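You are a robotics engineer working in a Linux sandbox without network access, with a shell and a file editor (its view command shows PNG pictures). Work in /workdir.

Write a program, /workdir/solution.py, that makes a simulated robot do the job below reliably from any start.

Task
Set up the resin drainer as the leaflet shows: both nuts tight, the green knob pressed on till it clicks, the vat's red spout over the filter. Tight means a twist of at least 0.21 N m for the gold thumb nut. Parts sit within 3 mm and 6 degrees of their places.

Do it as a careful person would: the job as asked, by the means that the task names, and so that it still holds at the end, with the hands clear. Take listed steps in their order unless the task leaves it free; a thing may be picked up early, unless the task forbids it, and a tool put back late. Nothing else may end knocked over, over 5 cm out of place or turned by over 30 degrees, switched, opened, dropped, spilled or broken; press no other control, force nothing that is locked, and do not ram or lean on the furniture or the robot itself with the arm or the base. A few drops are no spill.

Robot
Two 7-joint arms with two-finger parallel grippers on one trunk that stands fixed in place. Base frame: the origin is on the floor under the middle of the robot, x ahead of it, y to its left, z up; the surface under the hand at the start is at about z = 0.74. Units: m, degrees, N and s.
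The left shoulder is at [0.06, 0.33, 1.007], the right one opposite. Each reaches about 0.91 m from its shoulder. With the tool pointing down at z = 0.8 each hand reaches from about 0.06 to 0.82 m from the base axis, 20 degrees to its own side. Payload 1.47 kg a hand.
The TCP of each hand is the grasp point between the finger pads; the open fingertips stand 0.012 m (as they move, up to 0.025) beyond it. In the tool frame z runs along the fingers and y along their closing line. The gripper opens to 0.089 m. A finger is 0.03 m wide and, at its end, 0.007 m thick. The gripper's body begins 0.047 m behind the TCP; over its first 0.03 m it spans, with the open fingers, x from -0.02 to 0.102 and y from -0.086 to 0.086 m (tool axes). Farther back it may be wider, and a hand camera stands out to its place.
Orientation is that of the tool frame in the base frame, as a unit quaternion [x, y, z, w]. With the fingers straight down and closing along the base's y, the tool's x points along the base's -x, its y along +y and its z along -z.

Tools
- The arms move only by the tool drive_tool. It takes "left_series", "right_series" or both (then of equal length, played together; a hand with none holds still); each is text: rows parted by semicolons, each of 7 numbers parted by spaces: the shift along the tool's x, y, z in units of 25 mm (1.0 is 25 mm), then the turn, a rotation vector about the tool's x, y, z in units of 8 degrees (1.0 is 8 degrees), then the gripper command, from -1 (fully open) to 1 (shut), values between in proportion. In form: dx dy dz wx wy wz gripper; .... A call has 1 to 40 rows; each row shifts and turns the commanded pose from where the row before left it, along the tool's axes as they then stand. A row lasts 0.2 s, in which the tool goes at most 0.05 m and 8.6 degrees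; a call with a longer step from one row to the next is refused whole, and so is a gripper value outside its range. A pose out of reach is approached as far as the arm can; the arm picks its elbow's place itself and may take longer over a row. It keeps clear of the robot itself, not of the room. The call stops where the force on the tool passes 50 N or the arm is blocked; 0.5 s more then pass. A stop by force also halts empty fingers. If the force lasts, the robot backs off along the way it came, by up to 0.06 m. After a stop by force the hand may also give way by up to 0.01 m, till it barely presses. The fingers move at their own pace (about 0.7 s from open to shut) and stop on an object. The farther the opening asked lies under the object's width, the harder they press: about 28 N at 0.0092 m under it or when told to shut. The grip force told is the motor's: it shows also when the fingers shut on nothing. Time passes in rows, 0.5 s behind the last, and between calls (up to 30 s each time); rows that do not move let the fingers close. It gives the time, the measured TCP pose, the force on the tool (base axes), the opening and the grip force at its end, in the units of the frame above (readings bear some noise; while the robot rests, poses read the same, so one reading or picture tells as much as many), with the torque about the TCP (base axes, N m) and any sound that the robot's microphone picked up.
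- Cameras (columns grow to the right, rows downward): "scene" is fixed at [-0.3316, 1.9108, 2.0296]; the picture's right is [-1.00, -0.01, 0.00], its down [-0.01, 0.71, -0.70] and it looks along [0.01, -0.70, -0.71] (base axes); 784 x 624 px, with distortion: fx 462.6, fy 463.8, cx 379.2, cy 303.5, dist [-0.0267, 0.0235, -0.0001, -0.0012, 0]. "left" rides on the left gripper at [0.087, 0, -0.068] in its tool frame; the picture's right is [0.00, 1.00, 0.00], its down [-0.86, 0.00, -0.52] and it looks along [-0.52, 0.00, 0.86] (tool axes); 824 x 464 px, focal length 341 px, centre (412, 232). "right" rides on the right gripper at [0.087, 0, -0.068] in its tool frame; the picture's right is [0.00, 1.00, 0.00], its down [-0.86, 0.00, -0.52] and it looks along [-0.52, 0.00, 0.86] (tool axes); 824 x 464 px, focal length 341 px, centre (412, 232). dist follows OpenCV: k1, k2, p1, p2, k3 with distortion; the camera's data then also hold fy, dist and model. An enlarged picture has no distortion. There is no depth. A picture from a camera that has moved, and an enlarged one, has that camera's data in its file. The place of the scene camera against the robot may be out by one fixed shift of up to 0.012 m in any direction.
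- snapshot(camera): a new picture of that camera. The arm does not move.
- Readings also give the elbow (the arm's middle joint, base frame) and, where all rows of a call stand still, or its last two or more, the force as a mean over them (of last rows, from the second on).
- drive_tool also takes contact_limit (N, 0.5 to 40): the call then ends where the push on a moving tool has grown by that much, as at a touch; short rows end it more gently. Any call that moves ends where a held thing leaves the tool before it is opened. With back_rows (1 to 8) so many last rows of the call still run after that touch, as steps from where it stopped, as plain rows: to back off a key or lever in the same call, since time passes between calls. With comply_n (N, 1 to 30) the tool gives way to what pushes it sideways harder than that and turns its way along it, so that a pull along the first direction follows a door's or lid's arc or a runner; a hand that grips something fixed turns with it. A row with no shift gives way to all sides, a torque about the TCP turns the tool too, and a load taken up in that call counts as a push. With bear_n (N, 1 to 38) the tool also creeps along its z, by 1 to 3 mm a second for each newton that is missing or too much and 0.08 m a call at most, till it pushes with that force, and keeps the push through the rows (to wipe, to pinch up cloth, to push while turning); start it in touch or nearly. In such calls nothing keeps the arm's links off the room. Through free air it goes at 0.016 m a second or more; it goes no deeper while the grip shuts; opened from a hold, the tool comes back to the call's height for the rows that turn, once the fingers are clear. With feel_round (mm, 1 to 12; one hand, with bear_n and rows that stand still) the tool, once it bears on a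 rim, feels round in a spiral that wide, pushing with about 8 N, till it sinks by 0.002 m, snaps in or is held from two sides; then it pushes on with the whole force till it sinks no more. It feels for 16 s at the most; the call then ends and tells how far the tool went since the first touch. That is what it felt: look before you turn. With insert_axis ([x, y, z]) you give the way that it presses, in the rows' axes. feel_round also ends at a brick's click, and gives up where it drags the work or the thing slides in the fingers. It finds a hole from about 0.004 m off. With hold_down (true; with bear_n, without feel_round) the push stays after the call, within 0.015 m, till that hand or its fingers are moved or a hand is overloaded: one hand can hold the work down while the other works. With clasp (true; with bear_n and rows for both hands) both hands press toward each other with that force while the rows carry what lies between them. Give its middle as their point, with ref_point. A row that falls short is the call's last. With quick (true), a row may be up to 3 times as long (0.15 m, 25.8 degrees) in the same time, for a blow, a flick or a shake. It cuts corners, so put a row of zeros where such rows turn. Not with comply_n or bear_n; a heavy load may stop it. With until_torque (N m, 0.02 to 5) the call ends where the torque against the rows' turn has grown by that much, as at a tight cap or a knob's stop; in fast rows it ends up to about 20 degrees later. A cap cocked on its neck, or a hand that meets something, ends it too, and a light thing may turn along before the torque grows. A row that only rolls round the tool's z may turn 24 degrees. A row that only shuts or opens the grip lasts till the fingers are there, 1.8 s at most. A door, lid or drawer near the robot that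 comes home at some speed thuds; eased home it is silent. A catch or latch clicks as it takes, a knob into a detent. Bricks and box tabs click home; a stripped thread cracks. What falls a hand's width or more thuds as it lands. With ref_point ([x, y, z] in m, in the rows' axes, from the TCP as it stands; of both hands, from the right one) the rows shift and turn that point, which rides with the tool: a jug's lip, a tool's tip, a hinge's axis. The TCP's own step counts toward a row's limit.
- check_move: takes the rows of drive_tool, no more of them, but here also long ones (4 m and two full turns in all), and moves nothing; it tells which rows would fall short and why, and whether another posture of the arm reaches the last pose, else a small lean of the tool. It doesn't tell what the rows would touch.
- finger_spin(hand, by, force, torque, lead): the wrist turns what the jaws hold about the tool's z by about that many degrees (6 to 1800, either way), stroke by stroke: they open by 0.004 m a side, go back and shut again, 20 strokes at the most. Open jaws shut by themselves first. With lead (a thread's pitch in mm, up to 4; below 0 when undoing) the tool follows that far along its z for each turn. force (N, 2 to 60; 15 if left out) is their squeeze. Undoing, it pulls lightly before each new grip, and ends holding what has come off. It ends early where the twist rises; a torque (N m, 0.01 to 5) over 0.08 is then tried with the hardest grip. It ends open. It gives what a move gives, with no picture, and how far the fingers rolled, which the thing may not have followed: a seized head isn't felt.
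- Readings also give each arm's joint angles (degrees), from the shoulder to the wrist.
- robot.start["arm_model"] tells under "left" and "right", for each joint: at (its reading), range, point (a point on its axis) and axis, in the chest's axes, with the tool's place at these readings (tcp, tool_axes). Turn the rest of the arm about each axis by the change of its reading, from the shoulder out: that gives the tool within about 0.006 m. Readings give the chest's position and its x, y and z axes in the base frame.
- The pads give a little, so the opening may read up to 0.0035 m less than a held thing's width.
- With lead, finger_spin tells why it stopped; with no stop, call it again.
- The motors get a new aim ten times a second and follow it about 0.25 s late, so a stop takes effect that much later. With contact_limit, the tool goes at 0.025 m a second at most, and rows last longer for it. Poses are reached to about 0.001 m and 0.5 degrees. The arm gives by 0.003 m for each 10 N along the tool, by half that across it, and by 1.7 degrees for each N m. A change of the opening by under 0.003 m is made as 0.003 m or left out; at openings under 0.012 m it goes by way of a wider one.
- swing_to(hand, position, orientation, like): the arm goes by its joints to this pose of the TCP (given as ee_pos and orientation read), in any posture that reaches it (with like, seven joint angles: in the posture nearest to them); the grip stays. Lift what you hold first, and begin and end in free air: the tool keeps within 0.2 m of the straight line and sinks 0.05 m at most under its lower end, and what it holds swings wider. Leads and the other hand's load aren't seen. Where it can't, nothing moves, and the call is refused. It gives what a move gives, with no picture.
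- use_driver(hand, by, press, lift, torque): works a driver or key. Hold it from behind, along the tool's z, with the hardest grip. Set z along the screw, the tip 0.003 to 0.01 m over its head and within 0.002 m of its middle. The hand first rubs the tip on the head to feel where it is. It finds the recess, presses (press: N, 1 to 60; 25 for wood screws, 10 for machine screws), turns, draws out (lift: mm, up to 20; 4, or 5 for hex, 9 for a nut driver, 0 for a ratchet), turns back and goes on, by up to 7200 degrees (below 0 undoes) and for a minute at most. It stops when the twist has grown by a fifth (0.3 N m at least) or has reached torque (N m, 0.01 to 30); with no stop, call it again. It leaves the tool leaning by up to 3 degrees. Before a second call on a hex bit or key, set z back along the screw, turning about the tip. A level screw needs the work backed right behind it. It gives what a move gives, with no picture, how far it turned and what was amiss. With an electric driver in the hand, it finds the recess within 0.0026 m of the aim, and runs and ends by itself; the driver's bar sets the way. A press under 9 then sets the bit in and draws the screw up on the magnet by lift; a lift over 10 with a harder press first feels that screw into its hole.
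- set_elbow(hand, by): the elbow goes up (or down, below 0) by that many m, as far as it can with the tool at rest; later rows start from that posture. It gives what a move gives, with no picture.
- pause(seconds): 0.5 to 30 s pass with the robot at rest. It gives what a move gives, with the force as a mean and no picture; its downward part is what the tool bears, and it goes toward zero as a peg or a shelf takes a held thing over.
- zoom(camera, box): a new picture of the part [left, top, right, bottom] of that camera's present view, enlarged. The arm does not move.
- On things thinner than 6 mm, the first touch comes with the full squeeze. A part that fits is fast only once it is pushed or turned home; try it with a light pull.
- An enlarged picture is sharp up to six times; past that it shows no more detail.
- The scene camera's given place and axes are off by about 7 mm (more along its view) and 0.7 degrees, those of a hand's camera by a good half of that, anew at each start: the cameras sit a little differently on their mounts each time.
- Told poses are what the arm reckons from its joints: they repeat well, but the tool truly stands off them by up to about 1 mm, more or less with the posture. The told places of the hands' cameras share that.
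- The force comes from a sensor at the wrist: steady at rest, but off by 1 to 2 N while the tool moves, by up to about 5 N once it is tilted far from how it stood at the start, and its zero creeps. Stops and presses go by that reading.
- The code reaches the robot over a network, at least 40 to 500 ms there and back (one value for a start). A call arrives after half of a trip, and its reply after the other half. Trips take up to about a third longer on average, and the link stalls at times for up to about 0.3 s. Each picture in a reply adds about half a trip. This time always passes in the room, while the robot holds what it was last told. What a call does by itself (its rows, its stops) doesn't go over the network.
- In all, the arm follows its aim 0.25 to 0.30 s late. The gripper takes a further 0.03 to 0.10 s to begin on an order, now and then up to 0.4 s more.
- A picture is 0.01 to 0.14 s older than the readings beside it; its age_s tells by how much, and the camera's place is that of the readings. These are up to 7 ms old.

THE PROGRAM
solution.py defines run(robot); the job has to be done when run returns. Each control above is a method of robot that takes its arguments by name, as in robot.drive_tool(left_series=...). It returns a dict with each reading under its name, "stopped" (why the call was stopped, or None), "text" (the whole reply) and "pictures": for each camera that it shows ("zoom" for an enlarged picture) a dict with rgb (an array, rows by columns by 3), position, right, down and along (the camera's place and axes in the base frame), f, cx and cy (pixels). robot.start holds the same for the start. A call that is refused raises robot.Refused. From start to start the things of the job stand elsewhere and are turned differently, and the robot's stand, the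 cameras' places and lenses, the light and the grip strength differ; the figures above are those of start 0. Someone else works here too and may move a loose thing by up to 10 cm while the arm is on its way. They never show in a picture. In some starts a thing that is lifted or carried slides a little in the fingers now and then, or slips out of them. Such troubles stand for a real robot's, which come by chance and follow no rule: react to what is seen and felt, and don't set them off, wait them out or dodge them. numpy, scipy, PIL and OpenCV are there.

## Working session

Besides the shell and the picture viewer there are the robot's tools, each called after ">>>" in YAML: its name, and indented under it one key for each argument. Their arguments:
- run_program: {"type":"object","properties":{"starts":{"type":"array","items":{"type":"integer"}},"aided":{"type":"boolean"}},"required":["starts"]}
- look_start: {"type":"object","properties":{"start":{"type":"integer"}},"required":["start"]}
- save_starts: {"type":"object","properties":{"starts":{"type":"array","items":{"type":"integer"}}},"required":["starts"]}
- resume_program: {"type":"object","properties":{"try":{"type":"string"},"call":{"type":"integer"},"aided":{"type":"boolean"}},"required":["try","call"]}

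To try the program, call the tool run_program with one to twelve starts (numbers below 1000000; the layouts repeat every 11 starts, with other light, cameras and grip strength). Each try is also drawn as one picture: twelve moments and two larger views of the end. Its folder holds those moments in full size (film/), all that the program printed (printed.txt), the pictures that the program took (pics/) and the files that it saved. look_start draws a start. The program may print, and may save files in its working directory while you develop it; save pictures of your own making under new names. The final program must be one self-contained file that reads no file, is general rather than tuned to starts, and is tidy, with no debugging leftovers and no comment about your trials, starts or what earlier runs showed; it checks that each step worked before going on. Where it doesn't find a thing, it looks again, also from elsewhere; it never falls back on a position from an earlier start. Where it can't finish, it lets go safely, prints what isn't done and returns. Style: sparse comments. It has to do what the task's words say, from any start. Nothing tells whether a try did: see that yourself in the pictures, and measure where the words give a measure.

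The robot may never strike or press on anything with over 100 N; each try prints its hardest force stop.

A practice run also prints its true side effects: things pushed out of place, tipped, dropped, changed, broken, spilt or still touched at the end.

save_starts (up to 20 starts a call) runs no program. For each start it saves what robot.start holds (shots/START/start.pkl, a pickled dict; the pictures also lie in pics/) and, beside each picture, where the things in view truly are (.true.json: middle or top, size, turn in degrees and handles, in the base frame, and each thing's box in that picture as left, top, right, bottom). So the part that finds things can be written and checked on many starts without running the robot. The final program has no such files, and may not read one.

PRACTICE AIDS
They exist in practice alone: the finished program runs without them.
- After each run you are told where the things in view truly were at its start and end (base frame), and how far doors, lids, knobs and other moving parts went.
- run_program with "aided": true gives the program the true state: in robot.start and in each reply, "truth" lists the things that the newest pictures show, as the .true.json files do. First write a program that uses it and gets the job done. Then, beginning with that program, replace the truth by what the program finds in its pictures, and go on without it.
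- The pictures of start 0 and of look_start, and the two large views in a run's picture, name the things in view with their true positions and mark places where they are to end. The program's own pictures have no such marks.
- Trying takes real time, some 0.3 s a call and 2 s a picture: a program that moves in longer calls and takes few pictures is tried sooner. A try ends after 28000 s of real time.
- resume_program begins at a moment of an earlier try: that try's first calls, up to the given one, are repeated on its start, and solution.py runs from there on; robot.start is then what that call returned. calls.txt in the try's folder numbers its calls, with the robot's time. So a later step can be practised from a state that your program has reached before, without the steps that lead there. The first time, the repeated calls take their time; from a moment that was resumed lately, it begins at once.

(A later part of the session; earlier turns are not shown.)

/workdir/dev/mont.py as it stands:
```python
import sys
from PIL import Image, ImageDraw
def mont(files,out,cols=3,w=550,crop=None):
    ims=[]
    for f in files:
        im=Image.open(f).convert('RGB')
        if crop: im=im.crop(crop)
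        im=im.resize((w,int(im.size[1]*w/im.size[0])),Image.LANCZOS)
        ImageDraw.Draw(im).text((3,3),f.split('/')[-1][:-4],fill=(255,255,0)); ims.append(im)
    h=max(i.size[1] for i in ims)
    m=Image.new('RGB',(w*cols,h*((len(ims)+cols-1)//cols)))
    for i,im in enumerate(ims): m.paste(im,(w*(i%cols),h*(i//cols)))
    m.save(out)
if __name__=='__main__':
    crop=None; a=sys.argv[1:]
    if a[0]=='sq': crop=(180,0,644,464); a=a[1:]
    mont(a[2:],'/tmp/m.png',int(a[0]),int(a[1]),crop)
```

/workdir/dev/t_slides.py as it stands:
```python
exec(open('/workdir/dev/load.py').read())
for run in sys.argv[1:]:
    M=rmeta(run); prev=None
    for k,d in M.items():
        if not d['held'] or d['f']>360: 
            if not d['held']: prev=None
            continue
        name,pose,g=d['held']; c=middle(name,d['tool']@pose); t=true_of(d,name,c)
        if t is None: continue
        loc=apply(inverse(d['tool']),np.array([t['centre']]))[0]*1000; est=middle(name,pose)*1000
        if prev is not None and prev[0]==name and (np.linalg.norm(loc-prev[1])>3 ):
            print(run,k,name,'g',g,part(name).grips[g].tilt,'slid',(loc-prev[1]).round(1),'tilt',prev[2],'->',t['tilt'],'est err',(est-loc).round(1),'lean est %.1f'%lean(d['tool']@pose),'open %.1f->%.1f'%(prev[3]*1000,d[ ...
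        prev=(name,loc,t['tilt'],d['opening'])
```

>>> run_program:
  starts: [22,23,24,25,26,27,28,29,30,31,32]
  aided: true

```text
start 22: the program ran to its end; ended at 903 s after 529 calls; force stops 0; side effects: none; picture: runs/025_start22/film.png
truly, at the start (base frame, m): drainer base middle [0.581, -0.031, 0.761], turned -170.0 degrees; square post middle [0.686, 0.344, 0.837], turned -85.0 degrees; square post middle [0.692, 0.279, 0.837], turned -85.0 degrees; small brown bottle middle [0.667, 0.438, 0.79], turned 94.0 degrees; blue funnel middle [0.833, 0.351, 0.767], turned -92.0 degrees; pink filter middle [0.45, 0.399, 0.759], turned -104.0 degrees; yellow cradle middle [0.48, -0.299, 0.769], turned 39.0 degrees; small black vat middle [0.694, -0.259, 0.754], turned 3.0 degrees; orange scraper middle [0.628, 0.15, 0.808], turned -85.0 degrees; red bottle top middle [0.914, 0.29, 0.749], turned 10.0 degrees; wooden spindle middle [0.493, 0.109, 0.812], turned 172.0 degrees; short paper roll middle [0.468, 0.274, 0.795], turned -84.0 degrees; gold thumb nut middle [0.614, -0.451, 0.747], turned -177.0 degrees; green knob middle [0.803, -0.052, 0.749], turned 52.0 degrees
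truly, at the end (base frame, m): drainer base middle [0.581, -0.031, 0.761], turned -170.0 degrees; square post middle [0.498, -0.087, 0.845], turned -172.0 degrees; square post middle [0.679, -0.054, 0.845], turned -171.0 degrees; small brown bottle middle [0.574, 0.008, 0.804], turned 29.0 degrees; blue funnel middle [0.575, 0.009, 0.863], turned 160.0 degrees; pink filter middle [0.575, 0.009, 0.883], turned -154.0 degrees; yellow cradle middle [0.587, -0.056, 0.945], turned -169.0 degrees; small black vat middle [0.588, -0.062, 0.965], turned -169.0 degrees; orange scraper middle [0.691, 0.03, 0.816], turned -170.0 degrees; red bottle top middle [0.636, 0.036, 0.763], turned 20.0 degrees; wooden spindle middle [0.475, -0.01, 0.825], turned 168.0 degrees; short paper roll middle [0.476, -0.01, 0.825], turned -74.0 degrees; gold thumb nut middle [0.498, -0.087, 0.931], turned -174.0 degrees; green knob middle [0.475, -0.01, 0.896], turned 33.0 degrees
283 the roll is not where it was; trying again
903 The drainer is set up.

start 23: the program ran to its end; ended at 1156 s after 658 calls; force stops 0; side effects: none; picture: runs/025_start23/film.png
truly, at the start (base frame, m): drainer base middle [0.654, -0.112, 0.761], turned -89.0 degrees; square post middle [0.599, 0.32, 0.837], turned -77.0 degrees; square post middle [0.614, 0.256, 0.837], turned -77.0 degrees; small brown bottle middle [0.743, 0.164, 0.79], turned -116.0 degrees; blue funnel middle [0.598, 0.402, 0.759], turned 162.0 degrees; pink filter middle [0.909, 0.3, 0.759], turned 156.0 degrees; yellow cradle middle [0.529, -0.397, 0.769], turned -64.0 degrees; small black vat middle [0.895, -0.112, 0.754], turned -74.0 degrees; orange scraper middle [0.568, 0.12, 0.808], turned -77.0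 degrees; red bottle top middle [0.629, 0.443, 0.749], turned 176.0 degrees; wooden spindle middle [0.798, 0.29, 0.812], turned 175.0 degrees; short paper roll middle [0.469, 0.011, 0.795], turned 30.0 degrees; gold thumb nut middle [0.668, -0.625, 0.747], turned -87.0 degrees; gold thumb nut middle [0.699, -0.414, 0.747], turned -169.0 degrees; green knob middle [0.811, 0.026, 0.749], turned -7.0 degrees
truly, at the end (base frame, m): drainer base middle [0.655, -0.112, 0.761], turned -89.0 degrees; square post middle [0.697, -0.203, 0.845], turned -91.0 degrees; square post middle [0.692, -0.019, 0.845], turned -91.0 degrees; small brown bottle middle [0.615, -0.113, 0.804], turned -160.0 degrees; blue funnel middle [0.614, -0.114, 0.863], turned 23.0 degrees; pink filter middle [0.614, -0.114, 0.883], turned 122.0 degrees; yellow cradle middle [0.68, -0.111, 0.945], turned -89.0 degrees; small black vat middle [0.686, -0.11, 0.966], turned -89.0 degrees; orange scraper middle [0.612, 0.005, 0.816], turned -89.0 degrees; red bottle top middle [0.598, -0.047, 0.763], turned 102.0 degrees; wooden spindle middle [0.617, -0.213, 0.825], turned 117.0 degrees; short paper roll middle [0.617, -0.213, 0.825], turned -29.0 degrees; gold thumb nut middle [0.697, -0.203, 0.931], turned -37.0 degrees; gold thumb nut middle [0.692, -0.019, 0.931], turned 168.0 degrees; green knob middle [0.617, -0.213, 0.896], turned -36.0 degrees
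56 the funnel is not where it was; trying again
282 the funnel is not where it was; trying again
945 the nut has slipped out of the fingers; trying again
1155 The drainer is set up.

start 24: the program ran to its end; ended at 755 s after 501 calls; force stops 0; side effects: none; picture: runs/025_start24/film.png
truly, at the start (base frame, m): drainer base middle [0.55, -0.006, 0.761], turned 175.0 degrees; square post middle [0.673, 0.405, 0.837], turned -90.0 degrees; square post middle [0.673, 0.34, 0.837], turned -90.0 degrees; small brown bottle middle [0.657, 0.493, 0.79], turned -93.0 degrees; blue funnel middle [0.514, 0.443, 0.767], turned 150.0 degrees; pink filter middle [0.384, 0.211, 0.759], turned -179.0 degrees; yellow cradle middle [0.498, -0.355, 0.769], turned -88.0 degrees; small black vat middle [0.664, -0.205, 0.754], turned -72.0 degrees; orange scraper middle [0.598, 0.218, 0.808], turned -90.0 degrees; red bottle top middle [0.793, 0.324, 0.749], turned 118.0 degrees; wooden spindle middle [0.496, 0.122, 0.812], turned 71.0 degrees; short paper roll middle [0.873, 0.049, 0.795], turned 110.0 degrees; gold thumb nut middle [0.598, -0.357, 0.747], turned -23.0 degrees; gold thumb nut middle [0.63, -0.419, 0.747], turned -173.0 degrees; green knob middle [0.888, 0.423, 0.749], turned -111.0 degrees
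truly, at the end (base frame, m): drainer base middle [0.55, -0.006, 0.761], turned 175.0 degrees; square post middle [0.454, -0.037, 0.845], turned -97.0 degrees; square post middle [0.637, -0.054, 0.845], turned 173.0 degrees; small brown bottle middle [0.554, 0.034, 0.804], turned -128.0 degrees; blue funnel middle [0.555, 0.033, 0.863], turned 96.0 degrees; pink filter middle [0.555, 0.033, 0.883], turned 161.0 degrees; yellow cradle middle [0.548, -0.032, 0.945], turned 175.0 degrees; small black vat middle [0.547, -0.038, 0.965], turned 175.0 degrees; orange scraper middle [0.673, 0.024, 0.816], turned 175.0 degrees; red bottle top middle [0.621, 0.044, 0.763], turned 115.0 degrees; wooden spindle middle [0.454, 0.043, 0.825], turned 66.0 degrees; short paper roll middle [0.455, 0.042, 0.825], turned 167.0 degrees; gold thumb nut middle [0.454, -0.037, 0.931], turned 29.0 degrees; green knob middle [0.454, 0.043, 0.896], turned -72.0 degrees
755 The drainer is set up.

start 25: the program ran to its end; ended at 800 s after 533 calls; force stops 0; side effects: none; picture: runs/025_start25/film.png
truly, at the start (base frame, m): drainer base middle [0.469, -0.026, 0.761], turned 13.0 degrees; square post middle [0.675, 0.328, 0.837], turned -90.0 degrees; square post middle [0.675, 0.263, 0.837], turned -90.0 degrees; small brown bottle middle [0.88, 0.417, 0.79], turned 143.0 degrees; blue funnel middle [0.857, 0.214, 0.767], turned 21.0 degrees; pink filter middle [0.484, 0.177, 0.759], turned -99.0 degrees; yellow cradle middle [0.605, -0.307, 0.769], turned 68.0 degrees; small black vat middle [0.763, -0.01, 0.754], turned -108.0 degrees; orange scraper middle [0.6, 0.141, 0.808], turned -90.0 degrees; red bottle top middle [0.524, 0.427, 0.749],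 turned -32.0 degrees; wooden spindle middle [0.461, 0.318, 0.812], turned -172.0 degrees; short paper roll middle [0.758, 0.262, 0.795], turned 10.0 degrees; gold thumb nut middle [0.704, -0.509, 0.747], turned -103.0 degrees; gold thumb nut middle [0.736, -0.446, 0.747], turned 86.0 degrees; green knob middle [0.747, 0.115, 0.749], turned -13.0 degrees; wooden parts block middle [0.63, 0.238, 0.757], turned -90.0 degrees
truly, at the end (base frame, m): drainer base middle [0.469, -0.026, 0.761], turned 13.0 degrees; square post middle [0.55, 0.033, 0.845], turned -79.0 degrees; square post middle [0.37, -0.007, 0.845], turned -169.0 degrees; small brown bottle middle [0.478, -0.065, 0.804], turned 53.0 degrees; blue funnel middle [0.477, -0.066, 0.863], turned -37.0 degrees; pink filter middle [0.477, -0.066, 0.883], turned -101.0 degrees; yellow cradle middle [0.462, 0.0, 0.945], turned 13.0 degrees; small black vat middle [0.461, 0.006, 0.965], turned 13.0 degrees; orange scraper middle [0.365, -0.09, 0.816], turned -167.0 degrees; red bottle top middle [0.416, -0.095, 0.763], turned -126.0 degrees; wooden spindle middle [0.575, -0.043, 0.825], turned 112.0 degrees; short paper roll middle [0.576, -0.043, 0.825], turned -51.0 degrees; gold thumb nut middle [0.37, -0.007, 0.931], turned -38.0 degrees; gold thumb nut middle [0.549, 0.033, 0.931], turned 137.0 degrees; green knob middle [0.575, -0.043, 0.896], turned -30.0 degrees
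209 the roll is not where it was; trying again
579 the nut is not where it was; trying again
800 The drainer is set up.

start 26: the program ran to its end; ended at 816 s after 484 calls; force stops 0; side effects: none; picture: runs/025_start26/film.png
truly, at the start (base frame, m): drainer base middle [0.55, 0.09, 0.761], turned -14.0 degrees; square post middle [0.673, 0.455, 0.837], turned -90.0 degrees; square post middle [0.673, 0.39, 0.837], turned -90.0 degrees; small brown bottle middle [0.916, 0.247, 0.79], turned 89.0 degrees; blue funnel middle [0.836, 0.396, 0.767], turned 145.0 degrees; pink filter middle [0.476, 0.292, 0.759], turned -96.0 degrees; yellow cradle middle [0.43, -0.165, 0.769], turned 71.0 degrees; small black vat middle [0.698, -0.252, 0.754], turned -13.0 degrees; orange scraper middle [0.598, 0.268, 0.808], turned -90.0 degrees; red bottle top middle [0.752, 0.488, 0.749], turned 110.0 degrees; wooden spindle middle [0.67, -0.064, 0.812], turned -127.0 degrees; short paper roll middle [0.487, 0.486, 0.795], turned 174.0 degrees; gold thumb nut middle [0.747, -0.44, 0.747], turned 163.0 degrees; gold thumb nut middle [0.681, -0.428, 0.747], turned -151.0 degrees; green knob middle [0.808, 0.24, 0.749], turned 12.0 degrees
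truly, at the end (base frame, m): drainer base middle [0.55, 0.09, 0.761], turned -14.0 degrees; square post middle [0.673, 0.455, 0.837], turned -90.0 degrees; square post middle [0.673, 0.39, 0.837], turned -90.0 degrees; small brown bottle middle [0.54, 0.051, 0.804], turned 0.0 degrees; blue funnel middle [0.541, 0.051, 0.863], turned 131.0 degrees; pink filter middle [0.541, 0.051, 0.883], turned -95.0 degrees; yellow cradle middle [0.43, -0.165, 0.769], turned 71.0 degrees; small black vat middle [0.698, -0.252, 0.754], turned -13.0 degrees; orange scraper middle [0.425, 0.081, 0.816], turned 165.0 degrees; red bottle top middle [0.473, 0.051, 0.763], turned 90.0 degrees; wooden spindle middle [0.637, 0.027, 0.825], turned -113.0 degrees; short paper roll middle [0.636, 0.027, 0.825], turned 68.0 degrees; gold thumb nut middle [0.681, -0.428, 0.747], turned -151.0 degrees; green knob middle [0.637, 0.027, 0.897], turned -72.0 degrees
319 the knob is not seen to sit right; trying again
336 there is no free route for the right arm
387 the filter is not where it was; trying again
402 the knob is not where it was; trying again
440 the knob is nowhere to be seen; trying again
518 swing_to was refused: it found no way there; nothing moved; trying again
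518 the knob can't be put there as it is held; trying again
518 the knob can't be put there as it is held; trying again
585 the knob is not where it was; trying again
648 the knob is not where it was; trying again
654 the knob is not where it was; trying again
669 the knob is not where it was; trying again
692 the knob has slipped out of the fingers; trying again
728 swing_to was refused: it found no way there; nothing moved; trying again
728 the knob can't be put there as it is held; trying again
728 the knob can't be put there as it is held; trying again
816 Not done: knob, post1, post2, cradle, nut1, nut2, vat

start 27: the program ran to its end; ended at 325 s after 70 calls; force stops 0; side effects: none; picture: runs/025_start27/film.png
truly, at the start (base frame, m): drainer base middle [0.653, 0.051, 0.761], turned -90.0 degrees; square post middle [0.684, 0.45, 0.837], turned -92.0 degrees; square post middle [0.682, 0.385, 0.837], turned -92.0 degrees; small brown bottle middle [0.492, 0.075, 0.79], turned -82.0 degrees; blue funnel middle [0.811, 0.188, 0.767], turned -51.0 degrees; pink filter middle [0.426, 0.189, 0.759], turned 1.0 degrees; yellow cradle middle [0.43, -0.144, 0.769], turned 177.0 degrees; small black vat middle [0.74, -0.198, 0.754], turned 0.0 degrees; orange scraper middle [0.602, 0.265, 0.808], turned -92.0 degrees; red bottle top middle [0.928, 0.384, 0.749], turned 24.0 degrees; wooden spindle middle [0.473, 0.378, 0.812], turned 60.0 degrees; short paper roll middle [0.616, 0.553, 0.795], turned 132.0 degrees; gold thumb nut middle [0.679, -0.374, 0.747], turned 7.0 degrees; gold thumb nut middle [0.632, -0.142, 0.747], turned 45.0 degrees; green knob middle [0.785, 0.332, 0.749], turned -14.0 degrees; wooden parts block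 middle [0.636, 0.362, 0.757], turned -92.0 degrees
truly, at the end (base frame, m): drainer base middle [0.653, 0.051, 0.761], turned -90.0 degrees; square post middle [0.684, 0.45, 0.837], turned -92.0 degrees; square post middle [0.409, -0.362, 0.831], turned 180.0 degrees; small brown bottle middle [0.492, 0.075, 0.79], turned -82.0 degrees; blue funnel middle [0.811, 0.188, 0.767], turned -51.0 degrees; pink filter middle [0.426, 0.189, 0.759], turned 1.0 degrees; yellow cradle middle [0.43, -0.144, 0.769], turned 177.0 degrees; small black vat middle [0.74, -0.198, 0.754], turned 0.0 degrees; orange scraper middle [0.602, 0.265, 0.808], turned -92.0 degrees; red bottle top middle [0.62, 0.096, 0.769], turned -123.0 degrees; wooden spindle middle [0.473, 0.378, 0.812], turned 60.0 degrees; short paper roll middle [0.616, 0.553, 0.795], turned 132.0 degrees; gold thumb nut middle [0.679, -0.374, 0.747], turned 7.0 degrees; gold thumb nut middle [0.632, -0.142, 0.747], turned 45.0 degrees
89 the cap has slipped out of the fingers; trying again
94 the cap is not where it was; trying again
94 the cap can't be taken where it seems to be; trying again
123 the cap can't be taken where it seems to be; trying again
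152 the cap can't be taken where it seems to be; trying again
180 the cap can't be taken where it seems to be; trying again
209 the cap can't be taken where it seems to be; trying again
238 the cap can't be taken where it seems to be; trying again
266 the cap can't be taken where it seems to be; trying again
294 the cap can't be taken where it seems to be; trying again
325 Not done: cap, scraper, bottle, spindle, funnel, roll, filter, knob, post1, post2, cradle, nut1, nut2, vat

start 28: the program ran to its end; ended at 1258 s after 706 calls; force stops 0; side effects: none; picture: runs/025_start28/film.png
truly, at the start (base frame, m): drainer base middle [0.671, 0.059, 0.761], turned -94.0 degrees; square post middle [0.673, 0.455, 0.837], turned -90.0 degrees; square post middle [0.673, 0.39, 0.837], turned -90.0 degrees; small brown bottle middle [0.913, 0.184, 0.79], turned -34.0 degrees; blue funnel middle [0.739, 0.495, 0.767], turned 87.0 degrees; pink filter middle [0.412, 0.245, 0.759], turned -161.0 degrees; yellow cradle middle [0.481, -0.26, 0.769], turned -118.0 degrees; small black vat middle [0.671, -0.2, 0.754], turned 1.0 degrees; orange scraper middle [0.598, 0.267, 0.808], turned -90.0 degrees; red bottle top middle [0.596, 0.579, 0.749], turned -169.0 degrees; wooden spindle middle [0.485, 0.424, 0.812], turned 38.0 degrees; short paper roll middle [0.898, 0.376, 0.795], turned -68.0 degrees; gold thumb nut middle [0.658, -0.456, 0.747], turned 143.0 degrees; gold thumb nut middle [0.751, -0.182, 0.747], turned -175.0 degrees; green knob middle [0.491, 0.187, 0.749], turned -15.0 degrees
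truly, at the end (base frame, m): drainer base middle [0.671, 0.059, 0.761], turned -94.0 degrees; square post middle [0.704, -0.036, 0.846], turned 174.0 degrees; square post middle [0.717, 0.148, 0.846], turned -96.0 degrees; small brown bottle middle [0.631, 0.061, 0.804], turned -53.0 degrees; blue funnel middle [0.63, 0.061, 0.863], turned 24.0 degrees; pink filter middle [0.63, 0.061, 0.883], turned 164.0 degrees; yellow cradle middle [0.696, 0.056, 0.945], turned -94.0 degrees; small black vat middle [0.702, 0.056, 0.965], turned -94.0 degrees; orange scraper middle [0.639, 0.178, 0.816], turned -94.0 degrees; red bottle top middle [0.619, 0.128, 0.763], turned 142.0 degrees; short paper roll middle [0.624, -0.04, 0.825], turned -72.0 degrees; gold thumb nut middle [0.716, 0.148, 0.931], turned -138.0 degrees; gold thumb nut middle [0.704, -0.036, 0.931], turned 177.0 degrees; green knob middle [0.625, -0.039, 0.896], turned -63.0 degrees
1258 The drainer is set up.

start 29: the program ran to its end; ended at 798 s after 543 calls; force stops 0; side effects: none; picture: runs/025_start29/film.png
truly, at the start (base frame, m): drainer base middle [0.566, -0.056, 0.761], turned -28.0 degrees; square post middle [0.561, 0.359, 0.837], turned -88.0 degrees; square post middle [0.564, 0.294, 0.837], turned -88.0 degrees; small brown bottle middle [0.843, 0.414, 0.79], turned 58.0 degrees; blue funnel middle [0.39, 0.286, 0.759], turned 34.0 degrees; pink filter middle [0.676, 0.449, 0.759], turned -72.0 degrees; yellow cradle middle [0.426, -0.337, 0.769], turned -158.0 degrees; small black vat middle [0.7, -0.292, 0.754], turned -12.0 degrees; orange scraper middle [0.494, 0.168, 0.808], turned -88.0 degrees; red bottle top middle [0.682, 0.368, 0.749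], turned -71.0 degrees; wooden spindle middle [0.927, 0.329, 0.812], turned 158.0 degrees; short paper roll middle [0.734, 0.18, 0.795], turned 133.0 degrees; gold thumb nut middle [0.597, -0.549, 0.747], turned 103.0 degrees; gold thumb nut middle [0.676, -0.471, 0.747], turned -102.0 degrees; green knob middle [0.813, -0.024, 0.749], turned 116.0 degrees
truly, at the end (base frame, m): drainer base middle [0.566, -0.056, 0.761], turned -28.0 degrees; square post middle [0.666, -0.064, 0.846], turned -30.0 degrees; square post middle [0.504, 0.023, 0.845], turned -120.0 degrees; small brown bottle middle [0.548, -0.091, 0.804], turned 30.0 degrees; blue funnel middle [0.547, -0.09, 0.863], turned -118.0 degrees; pink filter middle [0.547, -0.09, 0.883], turned -115.0 degrees; yellow cradle middle [0.578, -0.033, 0.945], turned -28.0 degrees; small black vat middle [0.581, -0.028, 0.966], turned -28.0 degrees; orange scraper middle [0.443, -0.035, 0.816], turned -29.0 degrees; red bottle top middle [0.482, -0.074, 0.763], turned -114.0 degrees; wooden spindle middle [0.635, -0.138, 0.825], turned 115.0 degrees; short paper roll middle [0.635, -0.138, 0.825], turned 90.0 degrees; gold thumb nut middle [0.666, -0.065, 0.931], turned 142.0 degrees; gold thumb nut middle [0.504, 0.023, 0.931], turned -69.0 degrees; green knob middle [0.635, -0.138, 0.896], turned 103.0 degrees
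798 The drainer is set up.

start 30: the program ran to its end; ended at 784 s after 564 calls; force stops 0; side effects: none; picture: runs/025_start30/film.png
truly, at the start (base frame, m): drainer base middle [0.518, -0.156, 0.761], turned -175.0 degrees; square post middle [0.701, 0.208, 0.837], turned -97.0 degrees; square post middle [0.694, 0.143, 0.837], turned -97.0 degrees; small brown bottle middle [0.49, 0.197, 0.79], turned -87.0 degrees; blue funnel middle [0.507, 0.107, 0.767], turned 168.0 degrees; pink filter middle [0.649, 0.392, 0.759], turned -12.0 degrees; yellow cradle middle [0.526, -0.465, 0.769], turned -104.0 degrees; small black vat middle [0.71, -0.376, 0.754], turned -4.0 degrees; orange scraper middle [0.605, 0.03, 0.808], turned -97.0 degrees; red bottle top middle [0.918, 0.275, 0.749], turned -114.0 degrees; wooden spindle middle [0.809, 0.028, 0.812], turned 58.0 degrees; short paper roll middle [0.9, 0.094, 0.795], turned -128.0 degrees; gold thumb nut middle [0.652, -0.558, 0.747], turned -114.0 degrees; gold thumb nut middle [0.667, -0.493, 0.747], turned -150.0 degrees; green knob middle [0.735, -0.137, 0.749], turned -5.0 degrees
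truly, at the end (base frame, m): drainer base middle [0.518, -0.156, 0.761], turned -175.0 degrees; square post middle [0.43, -0.205, 0.846], turned -175.0 degrees; square post middle [0.613, -0.188, 0.845], turned -177.0 degrees; small brown bottle middle [0.515, -0.117, 0.804], turned -97.0 degrees; blue funnel middle [0.516, -0.118, 0.863], turned 128.0 degrees; pink filter middle [0.515, -0.119, 0.883], turned -55.0 degrees; yellow cradle middle [0.52, -0.183, 0.945], turned -175.0 degrees; small black vat middle [0.71, -0.376, 0.754], turned -4.0 degrees; orange scraper middle [0.634, -0.105, 0.816], turned -175.0 degrees; red bottle top middle [0.58, -0.095, 0.763], turned -139.0 degrees; wooden spindle middle [0.415, -0.126, 0.825], turned 2.0 degrees; short paper roll middle [0.415, -0.126, 0.825], turned -151.0 degrees; gold thumb nut middle [0.465, -0.157, 0.761], turned 61.0 degrees; green knob middle [0.415, -0.126, 0.896], turned 13.0 degrees
233 swing_to was refused: it found no way there; nothing moved; trying again
607 the nut has slipped out of the fingers; trying again
637 the nut is not seen to sit right; trying again
668 the fingers did not close properly on the nut; trying again
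679 the fingers did not close properly on the nut; trying again
692 the fingers did not close properly on the nut; trying again
703 the fingers did not close properly on the nut; trying again
714 the fingers did not close properly on the nut; trying again
725 the fingers did not close properly on the nut; trying again
736 the fingers did not close properly on the nut; trying again
747 the fingers did not close properly on the nut; trying again
759 the fingers did not close properly on the nut; trying again
770 the fingers did not close properly on the nut; trying again
780 the fingers did not close properly on the nut; trying again
784 Not done: nut2, vat

start 31: the program ran to its end; ended at 789 s after 489 calls; force stops 0; side effects: none; picture: runs/025_start31/film.png
truly, at the start (base frame, m): drainer base middle [0.467, -0.081, 0.761], turned -15.0 degrees; square post middle [0.69, 0.281, 0.837], turned -81.0 degrees; square post middle [0.7, 0.216, 0.837], turned -81.0 degrees; small brown bottle middle [0.693, -0.063, 0.79], turned -166.0 degrees; blue funnel middle [0.728, 0.358, 0.767], turned -107.0 degrees; pink filter middle [0.478, 0.262, 0.759], turned -49.0 degrees; yellow cradle middle [0.427, -0.366, 0.769], turned -148.0 degrees; small black vat middle [0.702, -0.392, 0.754], turned -14.0 degrees; orange scraper middle [0.644, 0.084, 0.808], turned -81.0 degrees; red bottle top middle [0.495, 0.132, 0.749], turned 94.0 degrees; wooden spindle middle [0.769, -0.007, 0.812], turned -22.0 degrees; short paper roll middle [0.831, 0.333, 0.795], turned -174.0 degrees; gold thumb nut middle [0.651, -0.246, 0.747], turned -28.0 degrees; gold thumb nut middle [0.589, -0.616, 0.747], turned 64.0 degrees; green knob middle [0.818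, 0.101, 0.749], turned 89.0 degrees
truly, at the end (base frame, m): drainer base middle [0.467, -0.081, 0.761], turned -15.0 degrees; square post middle [0.389, -0.018, 0.845], turned -107.0 degrees; square post middle [0.567, -0.066, 0.845], turned -107.0 degrees; small brown bottle middle [0.457, -0.119, 0.804], turned -90.0 degrees; blue funnel middle [0.456, -0.119, 0.863], turned 177.0 degrees; pink filter middle [0.456, -0.119, 0.883], turned -113.0 degrees; yellow cradle middle [0.474, -0.056, 0.945], turned -15.0 degrees; small black vat middle [0.476, -0.05, 0.966], turned -15.0 degrees; orange scraper middle [0.341, -0.087, 0.816], turned 165.0 degrees; red bottle top middle [0.388, -0.118, 0.763], turned 79.0 degrees; short paper roll middle [0.554, -0.146, 0.825], turned 127.0 degrees; gold thumb nut middle [0.389, -0.018, 0.931], turned -24.0 degrees; gold thumb nut middle [0.567, -0.066, 0.931], turned 97.0 degrees; green knob middle [0.554, -0.146, 0.896], turned 60.0 degrees
789 The drainer is set up.

start 32: the program ran to its end; ended at 864 s after 585 calls; force stops 0; side effects: none; picture: runs/025_start32/film.png
truly, at the start (base frame, m): drainer base middle [0.598, -0.002, 0.761], turned -10.0 degrees; square post middle [0.692, 0.454, 0.837], turned -92.0 degrees; square post middle [0.689, 0.389, 0.837], turned -92.0 degrees; small brown bottle middle [0.712, 0.176, 0.79], turned -48.0 degrees; blue funnel middle [0.503, 0.448, 0.767], turned -122.0 degrees; pink filter middle [0.539, 0.178, 0.759], turned -163.0 degrees; yellow cradle middle [0.458, -0.187, 0.769], turned 0.0 degrees; small black vat middle [0.684, -0.22, 0.754], turned 179.0 degrees; orange scraper middle [0.609, 0.269, 0.808], turned -92.0 degrees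; red bottle top middle [0.909, 0.315, 0.749], turned -44.0 degrees; wooden spindle middle [0.842, 0.106, 0.812], turned 85.0 degrees; short paper roll middle [0.849, 0.528, 0.795], turned -51.0 degrees; gold thumb nut middle [0.517, -0.343, 0.747], turned 6.0 degrees; gold thumb nut middle [0.594, -0.33, 0.747], turned -178.0 degrees; green knob middle [0.764, 0.301, 0.749], turned 169.0 degrees; wooden parts block middle [0.643, 0.366, 0.757], turned -92.0 degrees
truly, at the end (base frame, m): drainer base middle [0.598, -0.002, 0.761], turned -10.0 degrees; square post middle [0.696, 0.021, 0.845], turned 168.0 degrees; square post middle [0.515, 0.054, 0.845], turned -102.0 degrees; small brown bottle middle [0.592, -0.041, 0.804], turned -89.0 degrees; blue funnel middle [0.593, -0.041, 0.863], turned -118.0 degrees; pink filter middle [0.593, -0.041, 0.883], turned -174.0 degrees; yellow cradle middle [0.603, 0.024, 0.945], turned -10.0 degrees; small black vat middle [0.603, 0.03, 0.966], turned -10.0 degrees; orange scraper middle [0.475, -0.021, 0.816], turned 170.0 degrees; red bottle top middle [0.524, -0.046, 0.763], turned -56.0 degrees; short paper roll middle [0.689, -0.059, 0.825], turned -57.0 degrees; gold thumb nut middle [0.696, 0.021, 0.931], turned 87.0 degrees; green knob middle [0.689, -0.059, 0.896], turned 130.0 degrees
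406 the nut is not where it was; trying again
864 The drainer is set up.
```

```bash
cd /workdir; python3 dev/lg.py 025_26 280 460 | cut -c1-150; python3 dev/lg.py 025_26 296 320 -a | cut -c1-170
```

```text
 282.7 < lower height 0.0 off [ 0.5 -0.5]
 285.7 < confirm filter seat d[-0.1 -0.2 0.4] 75.0deg
 285.7 > fetch knob l g2(-15) 1.2+0.3=1.5 to [0.64 0.03]
 295.7 refit v69 knob True [0.46] 185 tint 0.88 0.10 56 d[ 0.5 -0. 0. ] 0.0deg T[-0.6 0.3 0.3]
 295.7 < find knob 0.00
 304.9 held v71 knob [1 1 1 1] d[-1.9 0.3 -0.5] 1.8deg T[-2.5 -0. -5. ] tilt 1.8/1
 314.2 < lower height 5.0 off [0.3 0.3]
 316.0 < lower height 5.0 off [0.7 0.1]
 319.3 PRINT the knob is not seen to sit right; trying again
 319.3 > search ==== knob
 321.8 < find knob 0.00
 323.5 < find knob 0.00
 327.2 < find knob 0.00
 335.9 NOROUTE right [[2.0 -46.0 -10.0 121.0 -7.0 104.0 17.0] [-100.0 -70.0 48.0 106.0 42.0 132.0 136.0]] [37.58 40. ] [[0.2699086295234989 -0.3999798
 335.9 PRINT there is no free route for the right arm
 353.0 < find knob 0.71 [0.65 0.03 0.9 ] on spindle T[-3.7 0.2 -1.6] tilt 3.2/43
 353.0 > fetch knob l g0(0) 1.0+0.3=1.2 to [0.64 0.03]
 373.6 held v92 knob [-17 0 -11 -11] SLID d[-1.2 -0. 40.6] 0.1deg T[ -2.8 -0.2 -42.6] tilt 0.1/40
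 373.6 refit v92 spindle False [0.26] 399 tint 0.26 0.00 18 d[0. 0. 0.] 0.0deg T[-0.5 0.8 -0.5] tilt 0.3/0
 383.2 < lower height -28.9 off [-0.2 -0.1]
 386.8 held v94 knob [-44 -13 -44 -44] SLID d[-1.8 1.1 45.5] 0.6deg T[ -3.6 -0.9 -87.7] tilt 0.8/39
 386.8 GONE v94 filter tint 0.05 0.00 15
 386.8 PRINT the filter is not where it was; trying again
 398.4 < lower height -29.5 off [-1. 0.1]
 401.5 refit v97 knob False [0.0] 115 tint 0.00 1.00 50 d[0. 0. 0.] 0.0deg T[198. -4. 0.3] tilt 0.0/180
 401.5 GONE v97 knob tint 0.00 1.00 50
 401.5 < find knob 0.00
 401.5 PRINT the knob is not where it was; trying again
 401.5 > search ==== knob
 403.6 < find knob 0.00
 406.0 < find knob 0.00
 409.8 < find knob 0.00
 440.1 < find knob 0.00
 440.1 PRINT the knob is nowhere to be seen; trying again
 440.1 > search ==== knob
 444.4 < find knob 0.00
 448.8 < find knob 0.00
 451.9 < find knob 0.00
 297.8 #192 drive l 1 p [805.8 239.6 769.5] F [-0.1 0.0 0.2] w 41.6 27.6 q
 299.9 #193 drive l 7 p [805.2 239.8 819.1] F [0.0 0.0 -0.5] w 41.6 27.4 q
 299.9 held v70 knob [35 35 35 35] d[-0.1 0.1 0.1] 0.2deg T[-0.2 0.2 -0.1] tilt 0.2/0
 299.9 > insert ==
 303.0 #195 swing l p [ 652.1 44.9 1003.7] F [-0.1 -0.4 0.0] w 41.6 27.5 [26 25 1 82 -5 58 18]
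 304.9 #196 swing l p [635.8 27.3 967.2] F [-0.2 0.1 -0.3] w 41.6 27.7 [27 24 2 89 -6 52 18]
 304.9 held v71 knob [1 1 1 1] d[-1.9 0.3 -0.5] 1.8deg T[-2.5 -0. -5. ] tilt 1.8/1
 304.9 refit v71 base True [0.86] 404 tint 0.97 0.00 21 d[0.4 0.7 0. ] 0.1deg T[-0.9 0.9 -0.2] yaw -0.3
 304.9 refit v71 spindle True [0.78] 243 tint 0.97 0.00 14 d[-0.1 -0.1 0. ] 0.1deg T[-0.5 0.6 -0.5] tilt 0.4/0
 308.1 #199 drive l 7 {4} p [637. 27.8 933.7] F [0.0 0.1 -0.2] w 41.6 27.8 q
 308.1 held v73 knob [3 3 3 3] d[-0.4 -0.1 0.1] 0.4deg T[-3.3 0.7 -5.7] tilt 0.5/1
 308.1 refit v73 spindle True [0.96] 54 tint 0.73 0.00 3 d[-0.4 0.6 0. ] 0.0deg T[-0.9 1.2 -0.5] tilt 0.4/0
 310.4 #202 drive l 2 {6} p [638.6 28.1 934.2] F [-0.2 -0.2 -0.5] w 41.6 28.0 q
 312.8 #203 drive l 8 {4} p [638.1 28.5 921. ] F [-0.1 -0.3 0.1] w 41.6 28.0 q
 314.2 #204 drive l 15 {4} p [638.3 28.5 921. ] F [-0.1 0.0 0.1] w 41.6 27.5 STOP3 
 314.2 < lower height 5.0 off [0.3 0.3]
 316.0 #205 drive l 15 {9} p [638.4 28.4 921. ] F [0.0 -0.4 -0.3] w 41.6 27.9 STOP5 
 316.0 < lower height 5.0 off [0.7 0.1]
 316.0 > release ==
 317.1 #206 drive l 1 p [637.6 28.3 921.2] F [-0.2 -0.3 -0.3] w 52.0 0.2 q
 319.3 #207 drive l 6 p [625.4 32.3 979.9] F [0.0 -0.3 0.1] w 52.0 0.0 q
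 319.3 refit v75 base True [0.71] 198 tint 0.99 0.00 20 d[-0.4 0.4 0. ] 0.0deg T[-1.3 1.3 -0.2] yaw -0.3
 319.3 refit v75 knob True [0.65] 142 tint 1.00 0.00 44 d[9.2 0.7 2.3] 0.4deg T[-4.6 0.3 -3.1] tilt 0.3/43
 319.3 PRINT the knob is not seen to sit right; trying again
 319.3 > search ==== knob
```

```bash
cd /workdir; python3 dev/lg.py 025_27 66 124 -a | cut -c1-170
```

```text
 67.1 #32 drive l 5 p [ 409.3 -322.8 946.7] F [0.1 -0.2 0.1] w 30.4 0.0 q
 67.1 refit v15 post2 True [0.99] 92 tint 0.64 0.00 6 d[-0.6 -2.3 -0. ] 0.0deg T[ 0.4 -0.3 0.5] yaw 0.0
 67.1 > install ==== cap
 67.1 > fetch cap l g14(-45) 4.5+1.2=5.7 to [0.6 0.12]
 69.8 #34 swing l p [863.1 366.2 913.1] F [0.0 -0.6 0.0] w 30.4 0.0 [13 50 -21 76 7 12 15]
 71.6 #35 swing l p [865.6 367.6 820.7] F [-0.1 0.0 0.0] w 30.4 0.0 [12 60 -20 74 8 4 16]
 73.4 #36 drive l 1 p [865.6 367.4 819.7] F [-0.1 0.2 0.0] w 49.6 0.1 q
 73.4 refit v16 cap True [0.94] 91 tint 0.98 0.00 33 d[-0.4 0.5 0. ] 0.0deg T[-0.4 0.6 0.1]
 76.0 #38 drive l 9 {6} p [893. 375.6 788.9] F [-0.2 0.1 0.1] w 49.6 0.1 q
 76.0 refit v17 cap True [1.0] 99 tint 0.96 0.00 27 d[0.2 0. 0. ] 0.0deg T[-0.2 0.6 0.1]
 78.0 #40 drive l 6 {6} p [912.9 380.4 769.5] F [-0.2 -0.1 0.5] w 49.6 0.2 q
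 78.0 refit v18 cap True [1.0] 96 tint 0.96 0.00 27 d[-0.1 0.4 0. ] 0.0deg T[-0.3 1. 0.1]
 79.4 #42 drive l 1 p [913.9 380.4 770.1] F [-0.1 0.0 0.4] w 32.3 27.4 q
 81.4 #43 drive l 7 p [912.8 380.4 818.8] F [-0.3 0.4 -0.4] w 32.3 27.7 q
 81.4 held v19 cap [34 34 34 34] d[-0.2 0.1 0.5] 0.1deg T[-1. 1.2 -1.7] tilt 0.2/0
 81.4 > insert ==
 84.1 #45 swing l p [ 678.6 163.5 1058.6] F [0.0 -0.1 -0.3] w 32.3 27.5 [38 38 -24 55 -12 88 78]
 86.0 #46 swing l p [597.9 102.3 837.2] F [0.2 -0.2 -0.4] w 18.4 0.0 [51 55 -24 66 -17 88 126] STOP stopped (left hand): the held thing left the tool; the commanded pose 
 86.0 > abandon ==
 87.3 #47 drive l 1 p [597.9 102.6 837.2] F [0.3 -0.2 -0.3] w 49.6 0.0 q
 89.4 #48 drive l 4 {8} p [597.9 102.8 874.9] F [0.0 -0.2 -0.4] w 49.6 0.1 q
 89.4 PRINT the cap has slipped out of the fingers; trying again
 89.4 > search ==== cap
 90.7 #49 swing l p [597.4 99.3 971.5] F [0.4 -0.3 -0.2] w 49.6 0.0 [36 34 -6 70 -18 89 123]
 90.7 < find cap 1.09 [0.62 0.1 0.76] on None T[-1.6 0.4 -5.9] tilt 0.0/153
 90.7 > install ==== cap
 90.7 > fetch cap l g4(-30) 1.3+0.3=1.6 to [0.6 0.12]
 92.4 #51 swing l p [618.4 58.6 847.6] F [0.2 0.4 -0.1] w 49.6 0.0 [39 53 -7 59 -19 86 128]
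 92.4 refit v21 cap True [0.77] 65 tint 1.00 0.00 27 d[ 0.6 -1.3 0. ] 0.0deg T[-1. -0.9 -5.9] tilt 0.0/153
 92.4 < turn_round cap FLIP [30 17] T[ 0.2 3.4 -5.9] tilt 180.0/153
 92.4 refit v21 base True [0.91] 523 tint 0.97 0.00 38 d[0.1 0.6 0. ] 0.0deg T[-0.8 1. -0.2] yaw -0.0
 92.4 refit v21 bottle True [0.93] 410 tint 0.91 0.04 42 d[0.7 0.5 0. ] 0.0deg T[-0.6 0.9 0. ]
 93.5 #53 drive l 1 {15} p [618.1 58.4 847.1] F [0.1 0.0 -0.3] w 49.6 0.0 q
 93.5 PRINT the cap is not where it was; trying again
 93.5 > install ==== cap
 93.5 > set_aside ==== cap
 93.5 PRINT the cap can't be taken where it seems to be; trying again
 93.5 > search ==== cap
 122.6 #54 swing l p [620.7 81.7 972.3] F [-0.3 -0.2 0.2] w 49.6 0.0 [33 43 -1 55 -20 95 123]
 122.6 < turn_round cap FLIP [34 19] T[ 0.1 3.5 -5.9] tilt 180.0/153
 122.6 < find cap 1.16 [0.62 0.1 0.76] on None T[ 0.1 3.5 -5.9] tilt 180.0/153
 122.6 > install ==== cap
 122.6 > set_aside ==== cap
 122.6 PRINT the cap can't be taken where it seems to be; trying again
 122.6 > search ==== cap
```

```bash
cd /workdir; python3 dev/t_slides.py 025_{22..32} | cut -c1-150; R=runs/025_start26; python3 dev/mont.py 3 600 $R/v070_*.jpg $R/v071_*.jpg $R/v072_*.jpg $R/v074_*.jpg $R/v075_*.jpg $R/v090_*.jpg $R/v091_*.jpg $R/v092_*.jpg $R/v097_*.jpg
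```

```text
025_22 20 post2 g 0 0 slid [1.7 0.4 3.3] tilt 0 -> 0 est err [-2.1  0.2  0.7] lean est 0.2 open 20.0->20.0
025_23 55 funnel g 22 -45 slid [0.9 0.2 3.1] tilt 180 -> 88 est err [-0.4 -0.5  0. ] lean est 87.8 open 58.3->58.0
025_23 163 nut2 g 0 0 slid [0.1 0.2 3.7] tilt 0 -> 0 est err [ 0.7  2.6 -2.4] lean est 1.0 open 27.6->27.2
025_23 183 vat g 0 0 slid [-2.  -1.1  6.6] tilt 0 -> 25 est err [-2.   1.3  1. ] lean est 25.0 open 12.0->12.0
025_24 22 scraper g 0 0 slid [-0.2  0.8  5.1] tilt 3 -> 0 est err [ 1.7 -0.3 -4.8] lean est 1.2 open 13.2->12.7
025_25 30 bottle g 4 -30 slid [-1.4  0.6  3.3] tilt 0 -> 0 est err [-0.9  0.2 -1.3] lean est 0.4 open 53.2->53.2
025_26 14 cap g 0 0 slid [-0.2  0.2 -3.2] tilt 0 -> 4 est err [-2.4 -0.2  3.1] lean est 3.9 open 32.8->32.8
025_26 71 knob g 2 -15 slid [ 1.6 -0.5 -4.6] tilt 0 -> 1 est err [-3.6  0.7  4.2] lean est 1.8 open 41.6->41.6
025_30 54 post2 g 0 0 slid [-1.  -0.8  2.8] tilt 0 -> 0 est err [ 0.2  0.  -0.1] lean est 0.0 open 20.0->20.0
025_32 30 bottle g 0 0 slid [ 3.3  1.3 -1.1] tilt 0 -> 1 est err [-2.5 -0.5  0.8] lean est 0.7 open 54.1->54.1
025_32 31 bottle g 0 0 slid [-2.7 -1.2  1.3] tilt 1 -> 1 est err [-0.1  0.4 -0.4] lean est 1.2 open 54.1->54.1
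```

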